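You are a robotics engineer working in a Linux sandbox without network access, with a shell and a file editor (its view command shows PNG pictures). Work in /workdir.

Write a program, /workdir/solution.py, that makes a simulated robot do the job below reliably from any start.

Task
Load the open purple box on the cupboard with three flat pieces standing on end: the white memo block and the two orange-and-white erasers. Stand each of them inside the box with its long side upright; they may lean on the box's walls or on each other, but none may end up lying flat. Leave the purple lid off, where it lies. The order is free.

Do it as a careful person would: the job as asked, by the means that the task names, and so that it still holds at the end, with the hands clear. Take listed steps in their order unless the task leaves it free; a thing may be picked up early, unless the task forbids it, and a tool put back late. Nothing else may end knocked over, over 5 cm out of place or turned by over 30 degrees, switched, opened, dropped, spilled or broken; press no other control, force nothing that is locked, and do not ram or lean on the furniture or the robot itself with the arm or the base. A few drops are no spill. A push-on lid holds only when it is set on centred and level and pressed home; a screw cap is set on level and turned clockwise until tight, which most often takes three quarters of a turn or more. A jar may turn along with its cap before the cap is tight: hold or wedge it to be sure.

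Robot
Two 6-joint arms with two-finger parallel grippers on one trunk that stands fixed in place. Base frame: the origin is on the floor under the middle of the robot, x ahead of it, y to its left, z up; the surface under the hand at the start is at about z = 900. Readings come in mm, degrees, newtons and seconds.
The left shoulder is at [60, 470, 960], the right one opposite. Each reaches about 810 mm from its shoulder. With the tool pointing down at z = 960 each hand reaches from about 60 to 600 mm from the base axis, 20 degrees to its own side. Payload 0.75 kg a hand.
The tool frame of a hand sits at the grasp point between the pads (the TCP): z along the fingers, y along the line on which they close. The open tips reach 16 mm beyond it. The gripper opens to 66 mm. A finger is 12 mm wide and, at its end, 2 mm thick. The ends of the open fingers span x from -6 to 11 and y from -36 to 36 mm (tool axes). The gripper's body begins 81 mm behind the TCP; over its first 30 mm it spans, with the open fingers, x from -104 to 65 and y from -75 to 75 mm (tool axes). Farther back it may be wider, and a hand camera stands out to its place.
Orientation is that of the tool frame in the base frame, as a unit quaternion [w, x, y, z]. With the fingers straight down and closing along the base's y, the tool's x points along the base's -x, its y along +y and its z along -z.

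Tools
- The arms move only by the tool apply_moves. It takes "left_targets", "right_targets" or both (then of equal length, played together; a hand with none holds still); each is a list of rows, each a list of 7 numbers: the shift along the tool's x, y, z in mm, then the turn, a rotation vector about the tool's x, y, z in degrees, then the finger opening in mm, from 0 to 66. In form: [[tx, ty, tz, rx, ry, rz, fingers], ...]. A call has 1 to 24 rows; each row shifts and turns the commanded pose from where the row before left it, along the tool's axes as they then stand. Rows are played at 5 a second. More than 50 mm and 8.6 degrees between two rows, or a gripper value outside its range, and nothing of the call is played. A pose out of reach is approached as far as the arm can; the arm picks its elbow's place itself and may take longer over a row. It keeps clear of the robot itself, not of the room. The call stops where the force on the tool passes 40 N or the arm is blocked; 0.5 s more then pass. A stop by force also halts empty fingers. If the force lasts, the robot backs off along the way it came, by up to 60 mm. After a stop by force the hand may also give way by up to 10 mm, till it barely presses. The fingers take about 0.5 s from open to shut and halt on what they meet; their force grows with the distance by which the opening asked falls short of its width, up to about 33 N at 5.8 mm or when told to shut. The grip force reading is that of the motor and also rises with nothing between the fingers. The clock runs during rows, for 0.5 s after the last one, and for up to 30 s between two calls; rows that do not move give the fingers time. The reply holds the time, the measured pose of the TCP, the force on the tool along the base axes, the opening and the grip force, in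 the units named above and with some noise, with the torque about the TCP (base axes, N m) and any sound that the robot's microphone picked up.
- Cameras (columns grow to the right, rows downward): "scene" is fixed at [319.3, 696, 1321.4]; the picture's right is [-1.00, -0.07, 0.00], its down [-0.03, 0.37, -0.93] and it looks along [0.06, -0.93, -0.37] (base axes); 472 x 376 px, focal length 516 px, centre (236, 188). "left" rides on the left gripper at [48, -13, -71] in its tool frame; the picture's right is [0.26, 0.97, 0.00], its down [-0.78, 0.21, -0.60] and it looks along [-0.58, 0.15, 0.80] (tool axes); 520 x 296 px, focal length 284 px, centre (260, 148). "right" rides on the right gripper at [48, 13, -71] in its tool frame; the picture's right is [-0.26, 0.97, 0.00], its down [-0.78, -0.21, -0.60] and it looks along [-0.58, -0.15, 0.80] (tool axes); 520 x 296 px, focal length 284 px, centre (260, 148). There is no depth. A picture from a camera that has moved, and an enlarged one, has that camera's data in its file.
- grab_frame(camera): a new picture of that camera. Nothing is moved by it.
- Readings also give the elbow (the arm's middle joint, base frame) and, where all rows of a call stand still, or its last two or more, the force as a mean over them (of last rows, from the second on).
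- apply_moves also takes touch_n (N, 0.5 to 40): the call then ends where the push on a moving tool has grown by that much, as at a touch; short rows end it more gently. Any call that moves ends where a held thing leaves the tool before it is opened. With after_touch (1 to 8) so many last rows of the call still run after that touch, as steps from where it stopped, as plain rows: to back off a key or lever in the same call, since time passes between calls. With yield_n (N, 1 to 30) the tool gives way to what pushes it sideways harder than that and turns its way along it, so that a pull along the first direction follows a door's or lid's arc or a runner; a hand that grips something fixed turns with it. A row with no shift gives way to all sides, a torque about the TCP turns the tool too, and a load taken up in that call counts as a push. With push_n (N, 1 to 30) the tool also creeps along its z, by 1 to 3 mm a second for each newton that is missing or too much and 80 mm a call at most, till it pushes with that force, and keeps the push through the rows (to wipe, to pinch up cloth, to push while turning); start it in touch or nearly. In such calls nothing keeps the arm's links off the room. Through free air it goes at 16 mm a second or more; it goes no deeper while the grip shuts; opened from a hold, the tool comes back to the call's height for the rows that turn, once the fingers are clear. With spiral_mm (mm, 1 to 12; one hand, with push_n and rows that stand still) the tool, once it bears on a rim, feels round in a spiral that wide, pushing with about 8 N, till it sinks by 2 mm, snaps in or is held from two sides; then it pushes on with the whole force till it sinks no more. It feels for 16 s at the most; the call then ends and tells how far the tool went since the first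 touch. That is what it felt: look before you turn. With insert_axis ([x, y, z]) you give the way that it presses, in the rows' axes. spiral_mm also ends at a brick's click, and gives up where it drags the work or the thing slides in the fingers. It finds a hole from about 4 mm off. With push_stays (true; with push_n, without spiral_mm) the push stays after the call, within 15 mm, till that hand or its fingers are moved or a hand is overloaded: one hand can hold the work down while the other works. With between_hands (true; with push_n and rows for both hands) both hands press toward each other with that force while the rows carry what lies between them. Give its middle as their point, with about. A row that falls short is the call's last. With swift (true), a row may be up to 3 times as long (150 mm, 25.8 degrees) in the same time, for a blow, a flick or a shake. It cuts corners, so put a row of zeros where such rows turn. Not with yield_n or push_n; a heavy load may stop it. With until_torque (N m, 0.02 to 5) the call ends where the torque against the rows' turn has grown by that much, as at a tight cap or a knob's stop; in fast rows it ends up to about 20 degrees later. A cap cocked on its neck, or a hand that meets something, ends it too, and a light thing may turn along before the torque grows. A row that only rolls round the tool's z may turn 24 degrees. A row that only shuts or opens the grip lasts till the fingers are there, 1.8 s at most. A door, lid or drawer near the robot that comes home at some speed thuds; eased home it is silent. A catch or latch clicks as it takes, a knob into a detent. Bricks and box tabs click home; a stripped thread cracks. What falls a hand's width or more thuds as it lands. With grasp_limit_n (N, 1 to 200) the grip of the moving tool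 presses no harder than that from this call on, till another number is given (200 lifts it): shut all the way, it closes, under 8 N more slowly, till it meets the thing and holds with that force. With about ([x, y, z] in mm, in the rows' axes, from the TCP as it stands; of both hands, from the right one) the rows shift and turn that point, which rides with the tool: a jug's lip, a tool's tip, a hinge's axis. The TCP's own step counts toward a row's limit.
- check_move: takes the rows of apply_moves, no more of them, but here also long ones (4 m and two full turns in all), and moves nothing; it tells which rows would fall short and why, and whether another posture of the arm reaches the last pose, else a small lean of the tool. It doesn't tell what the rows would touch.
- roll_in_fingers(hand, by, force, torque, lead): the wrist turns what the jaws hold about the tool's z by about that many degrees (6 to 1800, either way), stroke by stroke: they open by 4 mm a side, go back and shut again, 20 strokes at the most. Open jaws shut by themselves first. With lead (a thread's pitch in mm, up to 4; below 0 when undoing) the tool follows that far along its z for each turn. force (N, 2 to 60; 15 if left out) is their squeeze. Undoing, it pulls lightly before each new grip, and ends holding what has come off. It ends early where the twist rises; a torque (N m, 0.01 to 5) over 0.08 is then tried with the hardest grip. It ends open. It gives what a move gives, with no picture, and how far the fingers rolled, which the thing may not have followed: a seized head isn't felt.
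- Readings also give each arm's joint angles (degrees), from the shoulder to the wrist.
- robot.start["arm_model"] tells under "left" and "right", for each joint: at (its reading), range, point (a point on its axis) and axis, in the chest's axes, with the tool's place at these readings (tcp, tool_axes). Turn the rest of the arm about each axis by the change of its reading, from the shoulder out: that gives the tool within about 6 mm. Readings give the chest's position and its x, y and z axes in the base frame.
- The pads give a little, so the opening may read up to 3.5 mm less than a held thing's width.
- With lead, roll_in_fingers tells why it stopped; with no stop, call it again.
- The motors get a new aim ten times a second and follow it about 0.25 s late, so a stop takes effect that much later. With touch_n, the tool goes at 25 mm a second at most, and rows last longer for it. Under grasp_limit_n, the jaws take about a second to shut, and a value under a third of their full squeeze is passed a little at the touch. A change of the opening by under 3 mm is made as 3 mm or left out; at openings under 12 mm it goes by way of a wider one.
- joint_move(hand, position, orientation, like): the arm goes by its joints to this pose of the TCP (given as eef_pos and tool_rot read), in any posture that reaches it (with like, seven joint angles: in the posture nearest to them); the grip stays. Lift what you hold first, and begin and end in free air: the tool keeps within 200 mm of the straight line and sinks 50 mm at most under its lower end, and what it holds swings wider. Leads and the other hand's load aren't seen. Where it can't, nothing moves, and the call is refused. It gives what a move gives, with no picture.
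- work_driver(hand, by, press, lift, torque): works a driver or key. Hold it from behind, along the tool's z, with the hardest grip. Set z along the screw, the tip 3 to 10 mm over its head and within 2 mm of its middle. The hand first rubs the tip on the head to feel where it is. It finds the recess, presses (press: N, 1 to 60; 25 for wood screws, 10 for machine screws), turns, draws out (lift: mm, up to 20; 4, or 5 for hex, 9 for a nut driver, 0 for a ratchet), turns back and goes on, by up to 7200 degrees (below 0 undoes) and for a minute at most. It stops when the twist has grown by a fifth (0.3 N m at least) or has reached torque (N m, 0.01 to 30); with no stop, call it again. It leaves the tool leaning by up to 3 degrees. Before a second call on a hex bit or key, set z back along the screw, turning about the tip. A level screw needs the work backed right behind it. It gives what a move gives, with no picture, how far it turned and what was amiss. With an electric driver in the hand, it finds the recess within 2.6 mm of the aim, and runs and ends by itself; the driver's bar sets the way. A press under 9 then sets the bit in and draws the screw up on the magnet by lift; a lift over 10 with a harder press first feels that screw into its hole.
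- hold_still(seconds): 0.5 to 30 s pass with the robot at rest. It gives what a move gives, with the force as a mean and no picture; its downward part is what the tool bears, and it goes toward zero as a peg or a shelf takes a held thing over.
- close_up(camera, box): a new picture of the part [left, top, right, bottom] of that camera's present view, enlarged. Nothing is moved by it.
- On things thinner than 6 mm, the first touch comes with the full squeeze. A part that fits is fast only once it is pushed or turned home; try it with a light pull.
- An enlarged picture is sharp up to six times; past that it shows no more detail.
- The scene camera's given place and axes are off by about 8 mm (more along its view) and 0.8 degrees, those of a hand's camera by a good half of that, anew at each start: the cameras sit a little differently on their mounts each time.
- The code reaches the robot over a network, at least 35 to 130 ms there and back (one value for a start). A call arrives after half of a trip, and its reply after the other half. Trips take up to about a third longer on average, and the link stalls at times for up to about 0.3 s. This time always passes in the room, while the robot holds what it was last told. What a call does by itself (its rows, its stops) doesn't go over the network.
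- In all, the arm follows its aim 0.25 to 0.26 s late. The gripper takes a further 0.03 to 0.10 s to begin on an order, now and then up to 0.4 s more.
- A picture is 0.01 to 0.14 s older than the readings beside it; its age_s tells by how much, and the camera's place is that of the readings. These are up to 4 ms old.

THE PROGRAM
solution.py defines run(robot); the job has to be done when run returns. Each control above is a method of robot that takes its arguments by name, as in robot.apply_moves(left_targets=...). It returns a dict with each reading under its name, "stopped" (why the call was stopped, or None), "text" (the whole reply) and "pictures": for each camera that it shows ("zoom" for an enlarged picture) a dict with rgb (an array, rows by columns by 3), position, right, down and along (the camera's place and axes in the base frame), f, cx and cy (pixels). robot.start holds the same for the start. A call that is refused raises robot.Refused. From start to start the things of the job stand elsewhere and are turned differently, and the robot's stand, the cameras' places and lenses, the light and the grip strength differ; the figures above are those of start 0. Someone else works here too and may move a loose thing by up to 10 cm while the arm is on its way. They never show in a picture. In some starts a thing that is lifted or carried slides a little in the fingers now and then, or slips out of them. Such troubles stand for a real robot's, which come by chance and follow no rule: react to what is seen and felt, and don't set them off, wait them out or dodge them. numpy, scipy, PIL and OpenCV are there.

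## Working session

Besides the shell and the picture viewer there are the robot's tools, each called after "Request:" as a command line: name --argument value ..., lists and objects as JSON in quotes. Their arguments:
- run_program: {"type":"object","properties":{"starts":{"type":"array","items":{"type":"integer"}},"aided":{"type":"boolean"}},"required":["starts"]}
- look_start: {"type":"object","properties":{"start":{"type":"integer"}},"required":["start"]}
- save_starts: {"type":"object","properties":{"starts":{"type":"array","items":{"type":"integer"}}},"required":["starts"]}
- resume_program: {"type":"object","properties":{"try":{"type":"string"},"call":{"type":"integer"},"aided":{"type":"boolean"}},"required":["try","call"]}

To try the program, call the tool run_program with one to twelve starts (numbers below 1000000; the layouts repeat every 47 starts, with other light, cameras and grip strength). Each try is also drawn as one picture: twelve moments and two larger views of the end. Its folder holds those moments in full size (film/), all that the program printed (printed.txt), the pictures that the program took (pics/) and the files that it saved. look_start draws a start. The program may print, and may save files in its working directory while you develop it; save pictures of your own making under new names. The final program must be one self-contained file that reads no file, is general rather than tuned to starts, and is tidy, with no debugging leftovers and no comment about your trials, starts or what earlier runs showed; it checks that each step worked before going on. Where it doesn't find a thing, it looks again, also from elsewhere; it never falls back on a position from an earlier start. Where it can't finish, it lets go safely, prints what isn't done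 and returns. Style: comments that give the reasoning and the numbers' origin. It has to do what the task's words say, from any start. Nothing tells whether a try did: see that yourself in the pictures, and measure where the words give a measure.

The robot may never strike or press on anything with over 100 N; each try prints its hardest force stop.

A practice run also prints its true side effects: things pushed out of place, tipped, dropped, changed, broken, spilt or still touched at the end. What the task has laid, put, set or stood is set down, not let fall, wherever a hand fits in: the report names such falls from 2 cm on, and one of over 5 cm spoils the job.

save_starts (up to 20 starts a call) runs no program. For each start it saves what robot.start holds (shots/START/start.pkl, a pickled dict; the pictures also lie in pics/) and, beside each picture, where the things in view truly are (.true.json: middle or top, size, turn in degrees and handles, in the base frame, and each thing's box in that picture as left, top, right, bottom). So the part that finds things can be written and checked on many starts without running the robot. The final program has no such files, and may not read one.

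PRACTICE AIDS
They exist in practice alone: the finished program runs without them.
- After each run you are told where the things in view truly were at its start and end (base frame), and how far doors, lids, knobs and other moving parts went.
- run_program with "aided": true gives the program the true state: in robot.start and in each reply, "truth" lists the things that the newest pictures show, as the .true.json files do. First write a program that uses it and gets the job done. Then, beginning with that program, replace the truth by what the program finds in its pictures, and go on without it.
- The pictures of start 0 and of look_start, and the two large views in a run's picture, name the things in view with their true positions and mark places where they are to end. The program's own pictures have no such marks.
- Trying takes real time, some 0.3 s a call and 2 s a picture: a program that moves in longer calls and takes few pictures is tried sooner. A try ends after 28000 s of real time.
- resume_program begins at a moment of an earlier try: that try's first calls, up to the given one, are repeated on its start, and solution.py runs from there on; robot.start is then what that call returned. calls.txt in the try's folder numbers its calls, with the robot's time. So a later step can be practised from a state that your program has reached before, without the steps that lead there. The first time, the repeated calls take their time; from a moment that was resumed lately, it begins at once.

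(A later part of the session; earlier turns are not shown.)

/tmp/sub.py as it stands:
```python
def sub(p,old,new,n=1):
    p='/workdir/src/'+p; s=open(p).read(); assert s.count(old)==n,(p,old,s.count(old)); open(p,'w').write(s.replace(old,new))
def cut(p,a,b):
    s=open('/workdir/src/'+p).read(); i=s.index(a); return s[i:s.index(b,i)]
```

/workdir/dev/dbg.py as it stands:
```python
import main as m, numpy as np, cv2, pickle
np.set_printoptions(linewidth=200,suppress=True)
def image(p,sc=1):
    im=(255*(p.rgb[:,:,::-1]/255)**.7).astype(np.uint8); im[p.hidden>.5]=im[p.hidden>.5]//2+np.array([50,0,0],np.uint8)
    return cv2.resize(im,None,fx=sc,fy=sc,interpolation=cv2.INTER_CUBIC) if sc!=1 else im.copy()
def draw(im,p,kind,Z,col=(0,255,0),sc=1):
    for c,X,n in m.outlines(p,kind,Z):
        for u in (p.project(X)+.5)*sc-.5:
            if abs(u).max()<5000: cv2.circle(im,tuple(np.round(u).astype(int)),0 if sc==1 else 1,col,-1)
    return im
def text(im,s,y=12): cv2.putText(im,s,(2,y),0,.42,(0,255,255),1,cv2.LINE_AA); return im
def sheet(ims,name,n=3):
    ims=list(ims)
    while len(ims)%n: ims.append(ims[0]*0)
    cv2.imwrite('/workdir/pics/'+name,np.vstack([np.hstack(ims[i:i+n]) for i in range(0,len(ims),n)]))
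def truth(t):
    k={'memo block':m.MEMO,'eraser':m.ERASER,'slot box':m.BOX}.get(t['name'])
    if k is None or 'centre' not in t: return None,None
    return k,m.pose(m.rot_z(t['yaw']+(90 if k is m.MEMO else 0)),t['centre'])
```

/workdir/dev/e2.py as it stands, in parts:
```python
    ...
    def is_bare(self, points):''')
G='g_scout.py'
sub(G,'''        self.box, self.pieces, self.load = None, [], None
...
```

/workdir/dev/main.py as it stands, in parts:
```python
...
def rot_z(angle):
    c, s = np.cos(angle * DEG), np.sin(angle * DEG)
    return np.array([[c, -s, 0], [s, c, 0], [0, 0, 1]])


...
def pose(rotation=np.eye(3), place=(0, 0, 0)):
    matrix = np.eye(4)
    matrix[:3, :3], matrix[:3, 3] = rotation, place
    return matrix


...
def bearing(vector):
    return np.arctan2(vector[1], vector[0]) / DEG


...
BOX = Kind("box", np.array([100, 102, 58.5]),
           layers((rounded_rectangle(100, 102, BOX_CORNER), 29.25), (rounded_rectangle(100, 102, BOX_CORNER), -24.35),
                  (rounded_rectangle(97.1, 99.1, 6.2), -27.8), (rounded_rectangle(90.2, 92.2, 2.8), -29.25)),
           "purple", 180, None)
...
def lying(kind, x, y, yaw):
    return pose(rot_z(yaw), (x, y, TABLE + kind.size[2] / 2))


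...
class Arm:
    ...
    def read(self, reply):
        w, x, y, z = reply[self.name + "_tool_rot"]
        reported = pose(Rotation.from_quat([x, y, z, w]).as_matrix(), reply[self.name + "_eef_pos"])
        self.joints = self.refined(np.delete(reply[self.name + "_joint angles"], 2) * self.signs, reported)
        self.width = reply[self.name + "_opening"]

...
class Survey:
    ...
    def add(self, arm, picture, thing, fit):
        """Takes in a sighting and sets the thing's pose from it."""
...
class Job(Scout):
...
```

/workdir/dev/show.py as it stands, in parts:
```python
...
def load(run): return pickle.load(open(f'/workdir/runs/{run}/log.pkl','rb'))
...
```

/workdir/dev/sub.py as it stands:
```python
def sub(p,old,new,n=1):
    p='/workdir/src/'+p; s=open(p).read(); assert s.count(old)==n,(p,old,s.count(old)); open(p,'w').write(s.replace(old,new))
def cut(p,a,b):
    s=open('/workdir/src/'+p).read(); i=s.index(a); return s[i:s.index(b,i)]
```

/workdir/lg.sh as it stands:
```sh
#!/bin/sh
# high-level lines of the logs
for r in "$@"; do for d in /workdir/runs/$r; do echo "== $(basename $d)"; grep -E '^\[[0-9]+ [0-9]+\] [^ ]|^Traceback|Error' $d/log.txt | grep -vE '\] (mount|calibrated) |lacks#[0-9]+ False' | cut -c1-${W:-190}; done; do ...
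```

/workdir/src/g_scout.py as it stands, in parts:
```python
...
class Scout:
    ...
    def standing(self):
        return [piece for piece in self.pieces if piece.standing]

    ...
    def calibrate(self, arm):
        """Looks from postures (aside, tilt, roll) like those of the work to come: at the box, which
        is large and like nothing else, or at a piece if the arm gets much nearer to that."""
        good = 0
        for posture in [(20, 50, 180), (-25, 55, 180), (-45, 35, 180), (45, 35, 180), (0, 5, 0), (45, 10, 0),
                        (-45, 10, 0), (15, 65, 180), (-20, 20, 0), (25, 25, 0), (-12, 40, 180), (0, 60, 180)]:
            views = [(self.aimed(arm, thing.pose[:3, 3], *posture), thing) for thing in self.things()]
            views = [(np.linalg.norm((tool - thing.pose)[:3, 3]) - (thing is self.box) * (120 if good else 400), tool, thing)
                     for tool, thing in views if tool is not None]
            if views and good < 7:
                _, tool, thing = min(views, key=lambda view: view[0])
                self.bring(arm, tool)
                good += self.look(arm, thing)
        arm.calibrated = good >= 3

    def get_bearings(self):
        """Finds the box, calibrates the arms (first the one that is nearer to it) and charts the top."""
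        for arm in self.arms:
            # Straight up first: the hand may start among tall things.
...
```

```bash
cd /workdir; W=210 ./lg.sh '027_*'
```

```text
== 027_start0
[74 80] LOOK FAILED #27 box
[138 141] PICK eraser right 1 40 cost 1.1
[152 167] hold#61 True 0.74/0.33 [ 1.1 -0.5 -2.6 -1.3  0.3 -1.1] at [351.7 145.6 906.6] yaw 25.7 tilt 0.5 w 21.0 m[479,24,907] t0; e[354,143,906] t0; e[429,-72,906] t0;
[153 169] hoist [[324.0, 134.0, 957.0], [424.0, 54.0, 957.0], [424.0, 54.0, 1037.0]] 0.1s
[158 175] hold#63 True 0.88/0.65 [-0.4 -0.6  2.7  1.2  2.1  0.6] at [ 449.    63.4 1020.4] yaw 24.0 tilt 2.8 w 21.0 m[479,24,907] t0; e[450,60,1019] t3; e[429,-72,906] t0;
[180 202] lowered [-0.4  0.6  2.9  0.1 -0.1  0.3]
[180 202] let go [528.1 -75.3 938.2] yaw -95.2 tilt 86.6 q [66. 59.]
[189 210] PUT done m[479,24,907] t0; e[525,-79,935] t90; e[429,-72,906] t0;
[215 242] PICK eraser left -1 20 cost 0.0
[220 259] TROUBLE in pick the eraser is not quite where it was
[220 259] RECOVER m[479,24,907] t0; e[525,-79,935] t90; e[429,-72,906] t0;
[248 293] PICK eraser left -1 40 cost 0.3
[265 323] hoist [[422.0, -37.0, 957.0], [442.0, -37.0, 957.0], [442.0, -37.0, 1037.0]] 0.0s
[270 327] LAY [403.8 -60.5 919.5]
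[270 327] hoist [[399.0, -59.0, 957.0], [419.0, -39.0, 957.0], [419.0, -39.0, 1037.0]] 0.0s
[273 332] hold#106 True 0.97/0.62 [ 0.6 -0.2  1.8  0.8  3.   0.7] at [ 441.6  -48.9 1025.5] yaw 159.8 tilt 3.0 w 21.0 m[479,24,907] t0; e[525,-79,935] t90; e[441,-52,1026] t3;
[278 339] lowered [ 1.2  0.2 -0.3  0.  -0.1  0. ]
[278 339] let go [428.6 -68.8 906.9] yaw 160.1 tilt 3.0 q [60. 52.]
[286 348] PICK eraser right -1 35 cost 0.3
[303 375] hoist [[401.0, -59.0, 1037.0]] 0.0s
[312 387] hold#121 True 0.97/0.58 [-3.6 -0.   3.6  0.1  0.9 -0.8] at [ 554.7 -153.8 1018.2] yaw 97.0 tilt 87.7 w 21.0 m[479,24,907] t0; e[525,-79,935] t90; e[553,-157,1016] t88;
[319 391] LOOK FAILED #126 box
[325 398] lowered [ 0.7  0.3  0.7  0.6 -0.2 -0.2]
[325 398] let go [564.8 -78.  936. ] yaw 85.4 tilt 87.2 q [59. 59.]
[334 407] PUT done m[479,24,907] t0; e[525,-79,935] t90; e[562,-82,935] t90;
[360 437] PICK memo block left -1 20 cost 0.0
[375 454] hoist [[459.0, 53.0, 1040.0]] 0.0s
[378 457] LAY [429.6  20.  919.6]
[378 457] hoist [[420.0, 30.0, 1040.0]] 0.0s
[384 466] lowered [ 1.8 -0.8 -1.6  0.  -0.2  0.1]
[384 466] let go [462.4  19.6 906.8] yaw -179.5 tilt 0.1 q [53. 73.]
[392 474] PICK memo block right -1 35 cost -0.7
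[409 497] hoist [[422.0, 14.0, 1040.0]] 0.0s
[431 522] lowered [ 0.  -0.1 -0.3 -0.   0.2  0.1]
[431 522] let go [543.5 -98.  945. ] yaw 77.5 tilt 87.9 q [70. 58.]
[440 530] PUT done m[542,-102,945] t90; e[525,-79,935] t90; e[562,-82,935] t90;
[445 533] standing#179 False eras 0.83/0.95 [564.1 -79.8 939. ] lean 1
[447 533] standing#181 False memo None [543.5 -97.1 945.6] lean 1
[448 533] standing#182 False eras None [527.3 -76.4 938.2] lean 2
[458 536] inspected, unseen []
== 027_start16
[121 127] PICK eraser right -1 30 cost 1.0
[138 156] hoist [[521.0, -161.0, 1037.0]] 0.0s
[153 172] LOOK FAILED #66 box
[161 183] lowered [ 1.5  0.3  1.8  0.1 -0.3  0.2]
[161 183] let go [ 692.  -113.6  936.3] yaw 13.1 tilt 86.8 q [52. 31.]
[170 192] PUT done m[474,80,907] t0; e[376,-69,906] t0; e[693,-116,935] t90;
[170 192] PICK eraser right -1 35 cost 1.3
[191 225] hoist [[396.0, -91.0, 957.0], [456.0, -151.0, 957.0], [456.0, -151.0, 1037.0]] 0.0s
[196 230] hold#81 True 0.95/0.65 [ 1.1 -0.2  1.8  0.   3.6  0. ] at [ 436.2 -133.1 1018.3] yaw -44.7 tilt 3.4 w 20.8 m[474,80,907] t0; e[440,-134,1018] t4; e[693,-116,935] t90;
[213 248] lowered [-1.4 -1.8  0.3 -0.  -0.2  0. ]
[213 248] let go [ 667.6 -108.7  935.5] yaw 24.7 tilt 86.6 q [54. 36.]
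[222 257] PUT done m[474,80,907] t0; e[669,-111,935] t90; e[694,-116,935] t90;
[222 257] PICK memo block right 1 35 cost 0.9
[237 274] hoist [[427.0, 51.0, 1039.0]] 0.0s
[258 299] lowered [-0.5  0.8 -0.2  0.1 -0.2  0.2]
[258 299] let go [ 650.3 -132.4  945. ] yaw -167.3 tilt 88.2 q [66. 31.]
[267 308] PUT done m[652,-134,945] t90; e[669,-111,935] t90; e[694,-116,935] t90;
[276 314] standing#124 False eras 0.90/0.77 [ 666.1 -109.   936.2] lean 0
[282 318] inspected, unseen []
== 027_start56
[126 123] PICK eraser left -1 40 cost 0.2
[141 152] hoist [[382.0, 136.0, 957.0], [462.0, 156.0, 957.0], [462.0, 156.0, 1037.0]] 0.0s
[170 183] lowered [ 0.7 -1.2  0.4 -1.2 -0.1  0.4]
[170 183] let go [533.2  54.3 934.8] yaw -96.5 tilt 87.7 q [54. 63.]
[179 191] PUT done m[561,195,907] t0; e[538,53,935] t90; e[511,-184,906] t0;
[205 222] PICK eraser right 1 20 cost 0.0
[222 252] hoist [[480.0, -174.0, 956.0], [440.0, -74.0, 956.0], [440.0, -74.0, 1036.0]] 0.1s
[227 257] LAY [ 441.6 -150.1  919.6]
[227 257] hoist [[443.0, -152.0, 957.0], [463.0, -112.0, 957.0], [463.0, -112.0, 1037.0]] 0.1s
[236 272] lowered [ 0.3  0.7 -0.5 -0.  -0.1  0.2]
[236 272] let go [ 430.3 -128.3  905.5] yaw 120.3 tilt 0.8 q [76. 73.]
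[244 281] PICK eraser left -1 35 cost 0.7
[267 316] hoist [[415.0, -100.0, 958.0], [475.0, -20.0, 958.0], [475.0, -20.0, 1038.0]] 0.0s
[284 334] LOOK FAILED #112 box
[293 345] lowered [ 0.2 -2.3  0.6 -0.2 -0.1  0.1]
[293 345] let go [569.7  51.6 934.8] yaw -89.4 tilt 86.7 q [47. 62.]
[302 354] PUT done m[561,195,907] t0; e[539,53,935] t90; e[577,50,935] t90;
[302 354] PICK memo block left -1 35 cost -0.8
[317 368] hoist [[517.0, 209.0, 960.0], [517.0, 229.0, 960.0], [517.0, 229.0, 1040.0]] 0.0s
[327 381] hold#130 True 1.00/0.82 [ 1.6  0.1  2.1  0.4  4.6 -0.1] at [ 507.9  151.5 1029.7] yaw 94.7 tilt 92.0 w 56.9 m[515,148,1031] t92; e[539,53,935] t90; e[577,50,935] t90;
[340 393] lowered [-1.2 -1.5  0.  -0.1  0.1  0. ]
[340 393] let go [548.5  73.5 944.8] yaw -91.1 tilt 88.1 q [51. 67.]
[349 401] PUT done m[556,72,945] t90; e[539,53,935] t90; e[577,50,935] t90;
[356 404] standing#145 False eras 0.65/0.57 [532.7  57.1 938.7] lean 2
[357 404] standing#146 False eras 0.65/0.57 [571.1  54.6 938.2] lean 1
[365 410] inspected, unseen []
== 027_start64
[125 133] PICK eraser right -1 30 cost 2.2
[144 168] STOP time_s: 167.8
[144 168] TROUBLE in send the right arm stopped in row 4 (right hand): the held thing left the tool; the commanded pose is now the measured one
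[144 168] RECOVER m[407,183,907] t0; e[506,168,906] t0; e[400,-220,906] t0;
[152 180] PICK eraser right 1 30 cost 2.2
[170 215] hold#68 True 0.80/0.75 [-2.5 -1.2  1.7 -1.  -0.7 -0.5] at [ 404.7 -215.8  905.5] yaw 95.1 tilt 1.2 w 20.9 m[407,183,907] t0; e[506,168,906] t0; e[401,-219,906] t0;
[171 218] hoist [[406.0, -249.0, 957.0], [466.0, -129.0, 957.0], [466.0, -129.0, 1037.0]] 0.0s
[176 224] hold#70 True 0.53/0.79 [ 1.8 -0.1  0.9  0.6  4.7  0.3] at [ 465.1 -100.6 1020.7] yaw 94.3 tilt 3.4 w 20.9 m[407,183,907] t0; e[506,168,906] t0; e[461,-103,1021] t4;
[188 241] LOOK FAILED #78 box
[194 249] lowered [-1.9  0.9  0.2 -0.1  0.1  0.3]
[194 249] let go [627.1  14.3 935.2] yaw -131.9 tilt 86.3 q [36. 39.]
[203 259] PUT done m[407,183,907] t0; e[506,168,906] t0; e[622,12,935] t90;
[229 297] PICK eraser left 1 10 cost 0.0
[244 323] hoist [[489.0, 158.0, 1036.0]] 0.0s
[247 325] LAY [470.3  97.8 918.8]
[247 325] hoist [[457.0, 110.0, 1036.0]] 0.0s
[251 334] hold#103 True 0.82/0.70 [-0.3 -0.1  1.7  1.6  1.8  0.9] at [ 446.9   90.8 1019.7] yaw -121.5 tilt 2.5 w 20.9 m[407,183,907] t0; e[442,91,1021] t3; e[622,12,935] t90;
[254 340] lowered [ 0.6 -0.6 -1.1 -0.3 -0.1  0. ]
[254 340] let go [460.4  78.9 905.6] yaw -121.6 tilt 1.9 q [52. 85.]
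[262 349] PICK eraser right -1 35 cost 1.9
[281 379] hoist [[444.0, 52.0, 1037.0]] 0.0s
[289 392] hold#118 True 0.95/0.75 [ 1.9  0.   0.9 -0.3  4.2 -0.2] at [ 582.9  -67.7 1064.7] yaw -158.2 tilt 91.1 w 20.9 m[407,183,907] t0; e[579,-69,1065] t91; e[622,12,935] t90;
[304 407] lowered [ 0.9  2.2  1.5  0.3 -0.4  0.3]
[304 407] let go [621.9  -3.4 936.4] yaw 61.7 tilt 87.0 q [35. 49.]
[313 417] PUT done m[407,183,907] t0; e[618,-6,935] t90; e[622,12,935] t90;
[313 417] PICK memo block left 1 25 cost 4.1
[330 442] hoist [[377.0, 177.0, 960.0], [417.0, 177.0, 960.0], [417.0, 177.0, 1040.0]] 0.0s
[354 469] lowered [-0.4 -1.7 -0.6 -0.5 -0.4 -0.2]
[354 469] let go [640.8 -45.6 944.3] yaw 134.1 tilt 88.6 q [30. 29.]
[363 478] PUT done m[637,-46,945] t90; e[618,-6,935] t90; e[623,12,935] t90;
[369 481] standing#155 False eras None [621.7  -6.  936.5] lean 0
[373 481] standing#159 False eras None [626.6  12.3 936.1] lean 0
[381 488] inspected, unseen []
```

```bash
cd /workdir; grep -E 'seen#.*eraser|calibrated|mount' runs/027_start0/log.txt | cut -c1-200 | head -24
```

```text
[12 14] mount left [-3.  -1.9  4.9  0.3  0.   0.1]
[20 22] mount right [ 3.5  1.  -0.8  0.2 -0.1 -0. ]
[54 56] calibrated right [-0.  -0.4 -0.1  5.4 -1.2  0.3 -0.   0.  -1.4 -0.9  0.6 -0.2 -0.  -0.2  0. ]
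[58 61]  seen#21 right eraser 0.97/1.00 spot 1 dc 5.3 [422.2 -55.8 906.9] yaw 108.0 tilt 0.5 d [-0.3 -3.2  1.1]
[102 107] calibrated left [ 1.7 -0.2 -0.1 -4.1  0.5 -0.7  0.1  4.8 -0.9 -0.2  0.2  0.1  0.1  0.  -0. ]
[112 117]  seen#45 left eraser 0.90/1.00 spot 3 dc 12.3 [354.6 147.  906.5] yaw 24.3 tilt 1.3 d [ 1.1 -0.   0.7]
[143 160]  seen#55 right eraser 0.95/1.00 spot 3 dc 9.1 [353.9 146.5 904.8] yaw 24.2 tilt 0.3 d [-0.6 -0.5 -1.6]
[146 163]  seen#57 right eraser 0.98/1.00 spot 3 dc 8.2 [354.1 147.  904.9] yaw 23.9 tilt 0.5 d [0.2 0.5 0.1]
[149 165]  seen#59 right eraser 0.94/1.00 spot 3 dc 1.6 [353.8 147.1 905.4] yaw 24.0 tilt 0.2 d [-0.3  0.1  0.5]
[220 259]  seen#86 left eraser 0.94/1.00 spot 1 dc 4.0 [430.9 -68.9 906.2] yaw 106.9 tilt 0.6 d [  8.6 -13.   -0.7]
[255 314]  seen#96 left eraser 0.91/0.83 spot 1 dc 3.5 [430.8 -68.  906.4] yaw 106.6 tilt 0.2 d [-0.   0.9  0.2]
[258 317]  seen#98 left eraser 0.86/1.00 spot 1 dc 1.3 [431.3 -68.5 905.9] yaw 106.5 tilt 0.3 d [ 0.4 -0.5 -0.5]
[261 319]  seen#100 left eraser 0.81/1.00 spot 1 dc 1.2 [431.3 -68.7 906. ] yaw 106.8 tilt 0.4 d [-0.  -0.2  0. ]
[286 348]  seen#108 left eraser 0.90/0.92 spot 4 dc 0.7 [428.9 -69.4 905.8] yaw 160.3 tilt 0.3 d [ 0.2 -0.6 -0. ]
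[293 367]  seen#110 right eraser 0.96/1.00 spot 4 dc 1.3 [429.8 -68.9 905.6] yaw 160.4 tilt 0.2 d [ 0.9  0.4 -0.2]
[296 369]  seen#112 right eraser 0.95/1.00 spot 4 dc 0.7 [429.  -69.1 905.9] yaw 160.1 tilt 0.2 d [-0.7 -0.2  0.3]
[299 371]  seen#114 right eraser 0.77/1.00 spot 4 dc 6.6 [430.8 -69.9 905.4] yaw 160.6 tilt 0.6 d [ 1.8 -0.8 -0.6]
```

```bash
cd /workdir/dev; cat > e4.py <<'E'
from sub import *
G='g_scout.py'
sub(G,'''        arm.calibrated = good >= 3
''','''        arm.calibrated = good >= 3
        for piece in self.pieces:       # the survey has shifted with what it has learnt
            if piece.spot is not None:
                piece.pose = lying(piece.kind, *self.survey.spots[piece.spot])
''')
E
python3 e4.py; cat >> extra.py <<'E'
    mode=open('/workdir/dev/mode.txt').read().split()
    if 'press' in mode:
        t0=m.touches; m.touches=lambda a,p:[t for t in t0(a,p) if not t.hooked]
    if 'boxmove' in mode:
        g=np.random.default_rng(); v0=m.Job.aim_into_box; seen=set()
        def aim(j):
            if id(j.load.piece) not in seen:
                seen.add(id(j.load.piece))
                for i in range(50):
                    d=m.rot_z(g.uniform(0,360))[:,0]*g.uniform(50,100); c=j.box.pose[:3,3]
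                    ch=m.pose(place=c+d)@m.pose(m.rot_z(g.uniform(-20,20)))@m.pose(place=-c)
                    if d[0]<25: break
                for t in [j.box]+j.standing(): t.pose=ch@t.pose
                j.survey.spots=j.survey.spots+[np.r_[j.box.pose[:2,3],m.bearing(j.box.pose[:,0])]]; j.box.spot=None
                j.survey.spots=j.survey.spots[:-1]
                log('FAKE BOX',P(j.box.pose))
            return v0(j)
        m.Job.aim_into_box=aim
E
echo "press boxmove" > mode.txt; cd ..; ./build.sh
```

```text
(no output)
```

Request:
run_program --starts '[50,66,100]' --aided true

```text
start 50: the program ran to its end; ended at 530 s after 458 calls; force stops 0; side effects: none; picture: runs/028_start50/film.png
truly, at the start (base frame, mm): memo block middle [572.0, 106.0, 907.0], turned -72.0 degrees; eraser middle [481.0, 172.0, 906.0], turned 134.0 degrees; eraser middle [347.0, -57.0, 906.0], turned 134.0 degrees; slot box middle [576.0, -11.0, 929.0], turned 169.0 degrees; slotted lid middle [580.0, -190.0, 904.0], turned 0.0 degrees; notebook middle [580.0, 380.0, 906.0], turned 90.0 degrees; book middle [543.0, 526.0, 1017.0], turned -90.0 degrees
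truly, at the end (base frame, mm): memo block middle [563.0, -6.0, 945.0], turned 74.0 degrees; eraser middle [577.0, -31.0, 935.0], turned -111.0 degrees; eraser middle [598.0, -16.0, 935.0], turned 69.0 degrees; notebook middle [580.0, 380.0, 906.0], turned 90.0 degrees
Trouble: the eraser is no longer where it was.
All three pieces were stood in the box.
done t 530.0 calls 458

start 66: the program ran to its end; ended at 547 s after 485 calls; force stops 0; side effects: none; picture: runs/028_start66/film.png
truly, at the start (base frame, mm): memo block middle [646.0, 206.0, 907.0], turned -45.0 degrees; eraser middle [339.0, 197.0, 906.0], turned -63.0 degrees; eraser middle [341.0, 58.0, 906.0], turned 118.0 degrees; notebook middle [580.0, 480.0, 906.0], turned 90.0 degrees; slot box middle [491.0, 78.0, 929.0], turned -1.0 degrees; book middle [543.0, 626.0, 1017.0], turned -90.0 degrees; book middle [543.0, 663.0, 1017.0], turned -90.0 degrees; slotted lid middle [580.0, -90.0, 904.0], turned 0.0 degrees
truly, at the end (base frame, mm): memo block middle [479.0, 79.0, 945.0], turned 89.0 degrees; eraser middle [501.0, 42.0, 935.0], turned 126.0 degrees; eraser middle [527.0, 83.0, 935.0], turned -53.0 degrees; notebook middle [580.0, 480.0, 906.0], turned 90.0 degrees; slot box middle [491.0, 78.0, 929.0], turned -1.0 degrees
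truly, parts that move: right cupboard door slides from 0 (shut) to 335 (open) mm: 0 at the start, 0 to 0 on the way, 0 at the end
All three pieces were stood in the box.
done t 547.4 calls 485

start 100: the program ran to its end; ended at 434 s after 371 calls; force stops 0; side effects: none; picture: runs/028_start100/film.png
truly, at the start (base frame, mm): memo block middle [613.0, 254.0, 907.0], turned 153.0 degrees; eraser middle [461.0, 275.0, 906.0], turned -37.0 degrees; eraser middle [338.0, -12.0, 906.0], turned 99.0 degrees; slot box middle [499.0, 42.0, 929.0], turned 9.0 degrees; notebook middle [580.0, 430.0, 906.0], turned 90.0 degrees; book middle [543.0, 576.0, 1017.0], turned -90.0 degrees; slotted lid middle [580.0, -140.0, 904.0], turned 0.0 degrees; book middle [543.0, 613.0, 1017.0], turned -90.0 degrees; glue stick middle [380.0, 650.0, 948.0], turned 0.0 degrees; book middle [543.0, 650.0, 1017.0], turned -90.0 degrees
truly, at the end (base frame, mm): memo block middle [493.0, -45.0, 945.0], turned -176.0 degrees; slot box top [490.0, -7.0, 904.0], turned 4.0 degrees; eraser middle [525.0, 16.0, 935.0], turned 148.0 degrees; eraser middle [505.0, 16.0, 935.0], turned -32.0 degrees; glue stick middle [380.0, 650.0, 948.0], turned 0.0 degrees; book middle [543.0, 576.0, 1017.0], turned -90.0 degrees; book middle [543.0, 613.0, 1017.0], turned -90.0 degrees; notebook middle [580.0, 430.0, 906.0], turned 90.0 degrees; book middle [543.0, 650.0, 1017.0], turned -90.0 degrees
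All three pieces were stood in the box.
done t 433.5 calls 371
```

```bash
cd /workdir; W=200 ./lg.sh '028_*' | grep -v hoist; n=$(grep -n 'PICK memo' runs/028_start100/log.txt | tail -1 | cut -d: -f1); tail -n +$n runs/028_start100/log.txt | cut -c1-200 | sed -n '14,70p'
```

```text
== 028_start100
[91 95] LOOK FAILED #36 eraser
[133 136] PICK eraser left 1 35 cost 0.3
[153 175] FAKE BOX [495.3 101.  929.4] yaw -4.9 tilt 0.5
[160 182] LOOK FAILED #68 box
[160 182] FIND BOX
[163 194] LOOK FAILED #69 box
[177 204] LOOK FAILED #79 box
[183 212] lowered [ 0.7  1.2  0.   0.3 -0.3 -0.1]
[183 212] let go [531.4  67.4 934.6] yaw -175.3 tilt 86.8 q [65. 60.]
[192 220] PUT done m[613,254,907] t0; e[531,66,935] t90; e[338,-12,906] t0;
[192 220] PICK eraser left -1 35 cost 0.6
[212 252] FAKE BOX [473.2 135.2 929. ] yaw -5.5 tilt 0.4
[232 273] LOOK FAILED #107 box
[238 281] lowered [-0.6 -0.5  0.2  0.4 -0.2  0.1]
[238 281] let go [512.9  66.3 934.9] yaw 13.0 tilt 86.9 q [57. 73.]
[247 289] PUT done m[613,254,907] t0; e[531,66,935] t90; e[512,65,935] t90;
[273 314] DRAW [614.6 255.3 907.1] yaw 63.3 tilt 0.0 -> [594.6 256.8] open 19
[289 344] drawn [586.7 256.9 907. ] yaw 61.8 tilt 0.2
[289 344] PICK memo block left 1 35 cost -1.2
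[303 357] hold#132 True 1.00/0.77 [-2.   0.2 -2.4  0.5  0.1  0.2] at [586.4 257.4 910.2] yaw 61.4 tilt 0.2 w 57.0 m[587,256,910] t0; e[531,66,935] t90; e[512,65,935] t90;
[307 361] FAKE BOX [505.4 -23.4 929. ] yaw 11.7 tilt 0.2
[314 367] LOOK FAILED #139 box
[314 367] FIND BOX
[318 380] LOOK FAILED #140 box
[341 409] lowered [ 0.4  1.3 -0.2 -0.1  0.2 -0.1]
[341 409] let go [493.1 -44.1 944.9] yaw 99.9 tilt 88.0 q [54. 52.]
[350 418] PUT done m[493,-45,945] t90; e[525,16,935] t90; e[505,16,935] t90;
[358 421] standing#162 False eras None [525.5  15.8 934.3] lean 1
[359 421] standing#163 False eras None [512.5  17.7 935.9] lean 0
[367 427] inspected, unseen []
== 028_start50
[85 88] LOOK FAILED #34 eraser
[131 129] PICK eraser right 1 35 cost 1.6
[138 155] LOOK FAILED #55 eraser
[138 155] TROUBLE in pick the eraser is no longer where it was
[138 155] RECOVER m[572,106,907] t0; e[481,172,906] t0; e[412,-65,906] t0;
[144 163] PICK eraser right 1 35 cost 1.7
[164 201] FAKE BOX [590.2  42.8 929. ] yaw 161.6 tilt 0.4
[170 215] hold#70 True 0.99/0.56 [ 1.6 -1.1  5.5  0.3  8.9  1.1] at [ 568.4   -9.2 1018.3] yaw 59.1 tilt 98.6 w 20.9 m[572,106,907] t0; e[481,172,906] t0; e[564,-11,1018] t98;
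[181 231] LOOK FAILED #78 box
[181 231] FIND BOX
[199 251] lowered [ 0.5  0.7  3.3  0.4 -0.1  0.1]
[199 251] let go [603.3 -13.3 937.1] yaw 72.5 tilt 90.3 q [44. 48.]
[208 261] PUT done m[572,106,907] t0; e[481,172,906] t0; e[598,-16,935] t90;
[208 261] PICK eraser left -1 35 cost 2.8
[232 290] FAKE BOX [545.   75.  929.4] yaw 179.3 tilt 0.3
[245 313] hold#106 True 0.98/0.61 [ 0.7 -0.2  2.3  0.1  4.6 -0.1] at [ 513.1    0.7 1019.4] yaw 156.0 tilt 94.1 w 20.9 m[572,106,907] t0; e[509,-3,1019] t94; e[598,-16,935] t90;
[262 329] lowered [-1.  -0.1  1.4 -0.  -0.1  0.1]
[262 329] let go [582.4 -27.5 935.8] yaw 165.9 tilt 90.1 q [41. 47.]
[271 337] PUT done m[572,106,907] t0; e[576,-31,935] t90; e[598,-16,935] t90;
[297 360] DRAW [578.1 112.1 907.1] yaw 18.0 tilt 0.0 -> [579.7 132.1] open 19
[313 393] drawn [581.2 136.9 907.3] yaw 19.4 tilt 0.3
[339 418] PICK memo block left 1 20 cost 2.1
[361 441] LAY [549.6 140.  919.6]
[367 449] lowered [ 1.  -1.3 -0.6 -0.1 -0.2 -0.3]
[367 449] let go [580.  138.4 906.8] yaw -0.5 tilt 0.1 q [57. 68.]
[375 457] PICK memo block left 1 30 cost 1.4
[395 474] FAKE BOX [517.6 -24.1 928.3] yaw -9.0 tilt 0.2
[400 483] hold#163 True 1.00/0.81 [ 1.  -0.   2.4 -0.   4.   0. ] at [ 407.2   40.1 1033. ] yaw -23.1 tilt 91.9 w 57.0 m[402,38,1036] t92; e[576,-31,935] t90; e[598,-16,935] t90;
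[402 483] LOOK FAILED #165 box
[402 483] FIND BOX
[410 489] hold#171 True 1.00/0.80 [-2.9  0.1  2.1 -0.1  0.  -0.1] at [ 491.9   21.7 1030.5] yaw 163.9 tilt 87.8 w 57.0 m[487,18,1032] t88; e[576,-31,935] t90; e[598,-16,935] t90;
[425 503] lowered [ 0.8  0.9  3.9 -0.2 -0.4  0.2]
[425 503] let go [570.2  -3.  948.5] yaw 168.8 tilt 88.4 q [53. 45.]
[434 510] PUT done m[563,-6,945] t90; e[577,-31,935] t90; e[598,-16,935] t90;
[439 516] standing#184 False eras 0.73/1.00 [581.3 -29.1 935.2] lean 1
[448 522] standing#191 False eras 0.81/0.94 [582.6 -27.2 935.5] lean 1
[454 524] inspected, unseen []
== 028_start66
[97 94] LOOK FAILED #38 eraser
[139 132] PICK eraser left 1 35 cost 0.3
[159 170] FAKE BOX [510.3  22.5 929.1] yaw -1.6 tilt 0.4
[183 201] LOOK FAILED #78 box
[189 208] lowered [ 2.3  0.5 -0.  -0.3 -0.2  0.3]
[189 208] let go [501.2  43.6 934.6] yaw 85.0 tilt 86.8 q [68. 58.]
[198 218] PUT done m[646,206,907] t0; e[501,42,935] t90; e[341,58,906] t0;
[198 218] PICK eraser left -1 35 cost 0.5
[220 251] FAKE BOX [434.5  33.1 929. ] yaw -8.0 tilt 0.3
[227 260] LOOK FAILED #97 box
[227 260] FIND BOX
[230 262] LOOK FAILED #99 box
[232 265] LOOK FAILED #100 box
[247 275] LOOK FAILED #111 box
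[254 284] lowered [ 2.5 -0.2  0.9 -0.7 -0.6 -0.1]
[254 284] let go [528.2  85.6 935.8] yaw 6.5 tilt 87.2 q [84. 41.]
[263 292] PUT done m[646,206,907] t0; e[501,42,935] t90; e[527,83,935] t90;
[289 314] DRAW [647.  207.8 907.1] yaw 44.9 tilt 0.0 -> [618.8 236.2] open 19
[305 349] drawn [617.5 242.6 904.3] yaw 56.5 tilt 10.6
[331 372] DRAW [617.5 242.6 904.3] yaw 56.5 tilt 10.6 -> [548.9 228.6] open 19
[350 410] drawn [532.5 225.1 904.4] yaw 51.7 tilt 10.3
[376 433] PICK memo block left 1 0 cost 2.3
[396 459] LAY [495.  230.  917.5]
[402 468] lowered [-0.2 -1.1 -1.  -0.2 -0.3  0.1]
[402 468] let go [521.1 229.3 907.2] yaw 0.8 tilt 0.6 q [73. 75.]
[410 476] PICK memo block left 1 35 cost 0.9
[428 492] FAKE BOX [507.5 145.7 928.9] yaw 6.1 tilt 0.3
[434 501] LOOK FAILED #176 box
[434 501] FIND BOX
[436 504] LOOK FAILED #177 box
[456 522] lowered [ 0.9  0.3 -0.4  0.3 -0.3 -0.4]
[456 522] let go [479.3  80.7 945.1] yaw 169.3 tilt 88.3 q [86. 50.]
[465 531] PUT done m[479,79,945] t90; e[501,42,935] t90; e[527,83,935] t90;
[475 536] standing#200 False eras None [501.5  45.2 936. ] lean 1
[481 542] inspected, unseen []
[304 359] hoist [[544.0, 241.0, 1040.0]] 0.0s
[305 361]   move left [ 544.4  241.3 1039.9] err [ 0.3 -0.6 -0.7  0.1  0.  -0. ] q [-38.  44.  33.  36. 106. -92.] F [-0.7, 2.1, -8.9]
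[307 361]  hold#134 True 1.00/0.80 [ 0.   0.1  0.1 -0.2 -0.  -0.1] at [ 560.2  270.  1027.1] yaw 61.8 tilt 0.2 w 57.0 m[561,268,1027] t0; e[531,66,935] t90; e[512,65,935] t90;
[307 361] FAKE BOX [505.4 -23.4 929. ] yaw 11.7 tilt 0.2
[309 363]   move left [ 537.6  246.2 1060. ] err [-0.3  0.2 -0.  -0.1 -0.1  0.1] q [-38.  42.  33.  36. 108. -91.] F [1.0, 0.7, -6.9]
[310 367]   swing left [ 496.8   27.1 1062.2] q [ -36.   29.   62.  -42.   53. -124.] dq [ 0.1  0.4 -0.5  1.1  0.6  0. ]
[312 367]  hold#137 True 0.97/0.80 [ 0.  -0.1 -0.   0.3 -0.   0.2] at [ 499.1   17.  1028.5] yaw 85.1 tilt 87.0 w 57.0 m[499,14,1030] t87; e[525,16,935] t90; e[505,17,935] t90;
[314 367] LOOK FAILED #139 box
[314 367] FIND BOX
[317 380]   swing left [ 449.4  211.7 1165.1] q [-49.  -3.  89.  45.  60. 118.] dq [ 0.  -0.1  0.  -0.   0.4  0.2]
[318 380] LOOK FAILED #140 box
[319 382]   swing left [ 449.    59.4 1165.3] q [-61.  24.  52.  48.  75. 116.] dq [-0.1 -0.1  0.2 -0.  -0.1 -0.2]
[322 382]  seen#143 left box 0.99/0.56 spot 7 dc 0.0 [490.2  -4.9 929.3] yaw 3.7 tilt 0.1 d [-15.2  18.4   0.3]
[326 396]   swing left [ 560.1   57.4 1068.6] q [ -27.   47.   31.  -46.   74. -121.] dq [-0.1  0.8 -1.6 -0.1  0.1  0. ]
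[328 396]  hold#146 True 0.96/0.81 [-0.2  0.   0.  -0.1 -0.   0.1] at [ 560.8   46.3 1035. ] yaw 70.7 tilt 88.4 w 57.0 m[561,43,1036] t89; e[525,16,935] t90; e[505,17,935] t90;
[330 396]  seen#148 left box 0.92/0.32 spot 7 dc 17.5 [488.7  -5.3 927.6] yaw 3.9 tilt 1.4 d [-1.5 -0.4 -1.7]
[331 399]   swing left [ 486.7   44.6 1064.4] q [ -33.   29.   63.  -48.   61. -114.] dq [ 0.1  0.3 -0.4 -0.2  0.4  0.2]
[332 401]   move left [ 489.9  -18.4 1044.7] err [-0.4  1.6 -2.5  0.4 -0.1 -0. ] q [ -38.   39.   50.  -44.   59. -121.] F [-19.6, 16.5, -5.8]
[334 401]  hold#150 True 0.99/0.80 [ 0.1 -0.1 -0.2 -0.2  0.1 -0.2] at [ 490.   -27.4 1008.7] yaw 97.9 tilt 87.7 w 57.0 m[490,-30,1009] t88; e[525,16,935] t90; e[505,17,935] t90;
[336 401]  seen#152 left box 0.88/0.30 spot 8 dc 2.5 [490.5  -9.5 929.2] yaw 3.2 tilt 0.6 d [ 1.8 -4.2  1.6]
[337 403]   move left [ 491.4  -22.7 1046.1] err [-0.1 -0.2  0.3  0.1 -0.2  0.3] q [ -39.   40.   47.  -43.   59. -123.] F [-21.3, 17.2, -7.4]
[337 403]   settle left [-0.1 -0.2  0.3  0.1 -0.2  0.3]
[338 404]   move left [ 491.6  -26.1 1026.9] err [-0.1 -0.2 -3.7  0.2  0.3 -0.2] q [ -39.   41.   50.  -45.   57. -120.] F [3.2, -2.4, 5.0]
[339 406]   move left [ 491.8  -29.5 1007.8] err [ 0.5  0.7 -3.1  0.4  0.3 -0.2] q [ -39.   42.   51.  -46.   55. -118.] F [4.1, -2.1, 6.9]
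[340 407]   move left [492.  -32.9 988.6] err [ 0.1  1.2 -3.6  0.4  0.3 -0.3] q [ -39.   43.   53.  -48.   53. -116.] F [4.6, -2.5, 5.4]
[340 407]   settle left [ 0.1  1.2 -3.6  0.4  0.3 -0.3]
[341 409]   move left [492.1 -34.6 976.6] err [ 0.4  1.3  1.8 -0.1  0.2 -0.1] q [ -39.   43.   54.  -49.   52. -114.] F [-5.9, 8.0, 5.2]
[341 409] lowered [ 0.4  1.3 -0.2 -0.1  0.2 -0.1]
[341 409] let go [493.1 -44.1 944.9] yaw 99.9 tilt 88.0 q [54. 52.]
[342 411]   grip left 66.0 66.1 0.1
[343 413]   move left [ 492.1  -34.6 1000.6] err [ 0.6  0.6  3.8 -0.5 -0.1 -0.1] q [ -39.   42.   51.  -47.   54. -118.] F [-1.4, 0.9, -9.1]
[344 415]   move left [ 491.4  -22.7 1046.1] err [ 0.8  1.2  0.3 -0.3 -0.3  0.1] q [ -38.   40.   48.  -44.   59. -122.] F [-1.5, -0.1, -8.3]
[345 416]   move left [ 487.3   40.2 1066.1] err [-1.  -1.  -2.6  0.1 -0.  -0.5] q [ -33.   29.   62.  -48.   61. -115.] F [19.6, -13.3, 2.4]
[346 418]   grip left 66.0 66.1 0.1
[348 418]  seen#154 left box 0.82/0.82 spot 9 dc 15.0 [490.7  -4.7 926. ] yaw 93.7 tilt 0.4 d [ 0.2  4.8 -3.1]
[350 418]  standing#156 True memo 0.90/1.00 [493.6 -44.2 945.9] lean 1
[350 418] PUT done m[493,-45,945] t90; e[525,16,935] t90; e[505,16,935] t90;
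[352 421]   jump left [ 419.3  143.1 1252.7] q [ -40.   -3.   72.   -8.   56. -173.] dq [ 0.1 -0.1  0.1  0.2  0.1 -0.4]
[354 421]  seen#158 left box 0.88/0.82 spot 9 dc 4.8 [490.8  -5.7 928.7] yaw -176.1 tilt 0.3 d [ 0.2 -1.   2.6]
[356 421]  standing#160 True memo 0.77/1.00 [493.8 -45.2 945.9] lean 3
[358 421] standing#162 False eras None [525.5  15.8 934.3] lean 1
[359 421] standing#163 False eras None [512.5  17.7 935.9] lean 0
[361 427]   jump left [ 465.2   12.7 1066.1] q [-58.  36.  44.  31.  74. 126.] dq [-0.   0.3 -0.8  0.1  0.4 -0.3]
[363 427]  seen#165 left box 0.91/0.82 spot 9 dc 1.5 [490.7  -5.7 929.4] yaw -176.3 tilt 0.3 d [-0.1 -0.   0.7]
[365 427]  standing#167 True eras 0.89/0.39 [525.5  15.7 934.7] lean 1
[367 427]  standing#169 True eras 0.78/0.73 [506.3  17.4 939.4] lean 5
[367 427] inspected, unseen []
[369 432]   jump left [ 268.1  380.2 1166.1] q [-23. -22.  91.  -0. 110.  -5.] dq [ 0.  -0.4  0.1 -0.2  0.1 -0.3]
[371 434]   jump right [ 271.1 -379.1 1162.7] q [ 23. -20.  90.   0. 111.   7.] dq [-0.2  0.2  0.3  0.4 -0.4 -0.2]
```

```bash
cd /workdir; grep -E '^\[(28[9]|29[0-9]|30[0-9]|33[0-9]|34[0-9]|35[0-2]|37[6-9]|38[0-9]|39[0-2]) ' runs/028_start66/log.txt | cut -c1-210; cat dev/show.py; cd dev; python3 - <<'E'
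import pickle,numpy as np
d=pickle.load(open('/workdir/runs/028_start66/log.pkl','rb'))
for i,p in enumerate(d['pics']):
    if 300<=p['call']<=306 or 346<=p['call']<=351:
        T=p['truth']; T=T.get('things',T) if isinstance(T,dict) else T
        print(i,p['call'],[(t['centre'],t.get('tilt'),t.get('turn')) for t in T if t['name']=='memo block'],[(np.round(f['fit'][2:4],2) if f['fit'] else None) for f in d['fits'] if f['id']==i])
E
```

```text
[289 314] DRAW [647.  207.8 907.1] yaw 44.9 tilt 0.0 -> [618.8 236.2] open 19
[291 328]   jump right [ 270.  -379.7 1167.1] q [ 24. -21.  90.  -2. 111.   4.] dq [-0.1 -0.2 -0.3  0.2 -0.1 -0.2]
[293 331]   jump left [578.7 237.9 981.2] q [-25.  21.  83.   1.  41.  -2.] dq [-0.1  0.2 -0.1  0.2  0.1  0.6]
[295 331]  seen#126 left memo block 1.00/0.90 spot 1 dc 1.6 [645.5 209.5 906.7] yaw 45.0 tilt 0.2 d [-1.5  1.7 -0.4]
[296 333]   grip left 19.333333333333332 19.1 0.1
[297 337]   move left [657.  204.4 948.2] err [-0.7  1.6 -0.3  0.  -0.   0. ] q [-25.  41.  56.   1.  47.  -3.] F [-22.4, 9.8, -3.3]
[297 337]   settle left [-0.7  1.6 -0.3  0.  -0.   0. ]
[298 339]   move left [657.  204.4 925. ] err [ 2.4  0.4  7.7 -0.5 -0.8  0.3] q [-25.  42.  58.   1.  44.  -3.] F [11.8, -4.9, 14.6]
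[299 343]   move left [600.6 261.1 925. ] err [ 1.7 -0.8  8.  -0.3 -0.9 -0.2] q [-21.  26.  85.  -3.  33.   4.] F [17.7, -7.8, 1.9]
[300 345]   move left [ 600.6  261.1 1022. ] err [ 1.8  2.9  3.6  0.2 -0.3  0.2] q [-21.  22.  73.  -1.  49.   2.] F [1.6, 0.0, -7.9]
[301 347]   grip left 66.0 66.0 0.1
[303 349]   jump left [548.2 267.8 980.6] q [-23.  14.  94.  -0.  37.  -0.] dq [-0.2  0.1 -0.1  0.4  0.3 -0.4]
[305 349] drawn [617.5 242.6 904.3] yaw 56.5 tilt 10.6
[307 352]   jump left [ 448.9  209.8 1167.8] q [-50.  -3.  89.  47.  59. 117.] dq [-0.1 -0.2 -0.2 -0.   0.2  0.4]
[330 372]   jump right [ 419.9 -208.1 1166.2] q [  46.    4.   69.  -23.   85. -136.] dq [-0.   0.1 -0.4  0.4 -0.1  0.1]
[331 372] DRAW [617.5 242.6 904.3] yaw 56.5 tilt 10.6 -> [548.9 228.6] open 19
[333 385]   jump right [ 269.8 -379.9 1167.6] q [ 24. -21.  90.  -1. 111.   4.] dq [-0.2 -0.2 -0.3  0.3 -0.  -0.1]
[335 387]   jump left [549.1 271.2 977. ] q [-23.  22.  78.   1.  60.  -3.] dq [ 0.1  0.4 -0.2 -0.1  0.1  0.2]
[338 389]   grip left 19.333333333333332 19.1 0.1
[339 392]   move left [630.8 237.6 946.8] err [ 0.3  1.4 -2.9  0.1  0.2  0.1] q [-23.  43.  48.   1.  69.  -3.] F [-24.0, 10.0, -4.4]
[340 394]   move left [628.  238.7 951.8] err [-0.8 -0.9 -3.3  0.2  0.6  0.1] q [-23.  43.  48.   1.  70.  -3.] F [20.8, -8.0, -0.9]
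[341 395]   move left [630.8 237.6 946.8] err [ 2.1  0.5  1.4  0.  -0.2 -0.3] q [-23.  44.  46.   1.  69.  -2.] F [-23.8, 8.8, -3.8]
[341 395]   settle left [ 2.1  0.5  1.4  0.  -0.2 -0.3]
[342 397]   move left [630.8 237.6 923.6] err [ 1.4 -1.2  9.1 -0.3 -0.9  0.2] q [-23.  43.  51.   1.  65.  -3.] F [-0.8, 1.6, 11.0]
[344 404]   move left [493.6 209.6 923.6] err [ 3.2  0.1  9.4 -0.5 -1.2  0.1] q [-33.  20.  91.   6.  48. -16.] F [15.0, -6.7, 1.7]
[345 407]   move left [ 493.6  209.6 1020.6] err [-1.8 -1.7  3.7 -0.3 -0.3 -0.1] q [-33.  16.  78.   5.  65. -14.] F [-1.1, 0.4, -8.1]
[346 408]   grip left 66.0 66.0 0.1
[348 410]   jump left [476.5 259.  979.4] q [-29.  10.  95.   3.  55.  -9.] dq [ 0.   0.1 -0.  -0.   0.1  0.1]
[350 410] drawn [532.5 225.1 904.4] yaw 51.7 tilt 10.3
[352 414]   jump left [ 448.7  208.8 1163.8] q [-50.  -2.  89.  47.  59. 117.] dq [-0.2 -0.   0.2 -0.1 -0.  -0. ]
[376 433] PICK memo block left 1 0 cost 2.3
[378 445]   jump right [ 270.7 -379.7 1167.2] q [ 23. -21.  90.  -1. 111.   4.] dq [-0.2 -0.2 -0.3  0.2 -0.3 -0.3]
[380 448]   jump left [502.1 210.8 993.8] q [-32.  45.  34.   3. 111. -85.] dq [-0.1 -0.2  0.3 -0.  -0.3  0.1]
[381 449]   grip left 66.0 66.0 0.2
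[383 449]  seen#150 left memo block 1.00/0.85 spot 6 dc 0.4 [525.6 230.7 907.1] yaw 51.5 tilt 0.2 d [-6.9  5.6  2.7]
[384 452]   move left [510.1 211.2 937.8] err [ 0.4  1.7 -1.7  0.1  0.1  0.4] q [-31.  35.  61.   1.  83. -85.] F [21.9, -13.0, 1.1]
[384 452]   settle left [ 0.4  1.7 -1.7  0.1  0.1  0.4]
[386 452]  seen#152 left memo block 1.00/1.00 spot 6 dc 0.3 [525.9 230.6 907. ] yaw 51.4 tilt 0.1 d [ 0.3 -0.1 -0.1]
[387 454]   move left [510.3 211.1 917.4] err [ 0.3 -0.8  0.3 -0.1 -0.2 -0.5] q [-31.  36.  64.   1.  79. -84.] F [3.1, -1.1, 5.5]
[387 454]   settle left [ 0.3 -0.8  0.3 -0.1 -0.2 -0.5]
[389 454]  seen#154 left memo block 1.00/0.93 spot 6 dc 0.6 [526.1 230.5 907.1] yaw 51.4 tilt 0.1 d [ 0.2 -0.1  0.1]
[390 455]   grip left 0 57.0 26.2
[392 455]  hold#156 True 0.99/0.81 [-0.2  0.2 -0.  -0.1  0.1 -0.2] at [526.1 230.8 907.1] yaw 51.6 tilt 0.1 w 57.0 m[527,228,907] t0; e[501,42,935] t90; e[527,83,935] t90;
"show.py run ids... [run ids...]: pictures with their fits"
from dbg import *
import sys
KINDS={k.name:k for k in(m.BOX,m.MEMO,m.ERASER)}
def load(run): return pickle.load(open(f'/workdir/runs/{run}/log.pkl','rb'))
def pic(d):
    p=m.Picture(d['shot'],d['cast']); p.hidden=d['hidden'].astype(np.float32); p.camera=d['camera']; p.joints=d['joints']; return p
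if __name__=='__main__':
    ims=[]
    for a in sys.argv[1:]:
        if 'start' in a: L=load(a); continue
        x=a.split('-')
        for i in range(int(x[0]),int(x[-1])+1):
            if i>=len(L['pics']): continue
            p=pic(L['pics'][i]); im=image(p); s='#%d c%d'%(i,L['pics'][i]['call'])
            for f in [f for f in L['fits'] if f['id']==i][:3]:
                k=KINDS[f['kind']]; draw(im,p,k,f['guess'],(0,0,255))
                if f['fit']: draw(im,p,k,f['fit'][0]); s+=' %.2f/%.2f'%f['fit'][2:4]
                else: s+=' None'
            ims.append(text(im,s))
    sheet(ims,'m1.png')
127 304 [([608.0, 246.0, 907.0], 0, None)] [array([0.84, 0.98])]
128 305 [([608.0, 246.0, 907.0], 0, None)] [array([0.84, 1.  ])]
139 349 [([526.0, 228.0, 907.0], 0, None)] [array([0.89, 0.92])]
140 350 [([526.0, 228.0, 907.0], 0, None)] [array([0.82, 0.93])]
```

```bash
cd /workdir/dev; python3 show.py 028_start66 127 128 139 140; python3 - <<'E'
import pickle,numpy as np
d=pickle.load(open('/workdir/runs/028_start66/log.pkl','rb'))
for i,p in enumerate(d['pics']):
    if 334<=p['call']<=338: print(i,p['call'],[(np.round(f['fit'][2:4],2) if f['fit'] else None) for f in d['fits'] if f['id']==i])
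E
```

```text
137 336 [array([0.83, 1.  ])]
138 337 [array([0.83, 1.  ])]
```

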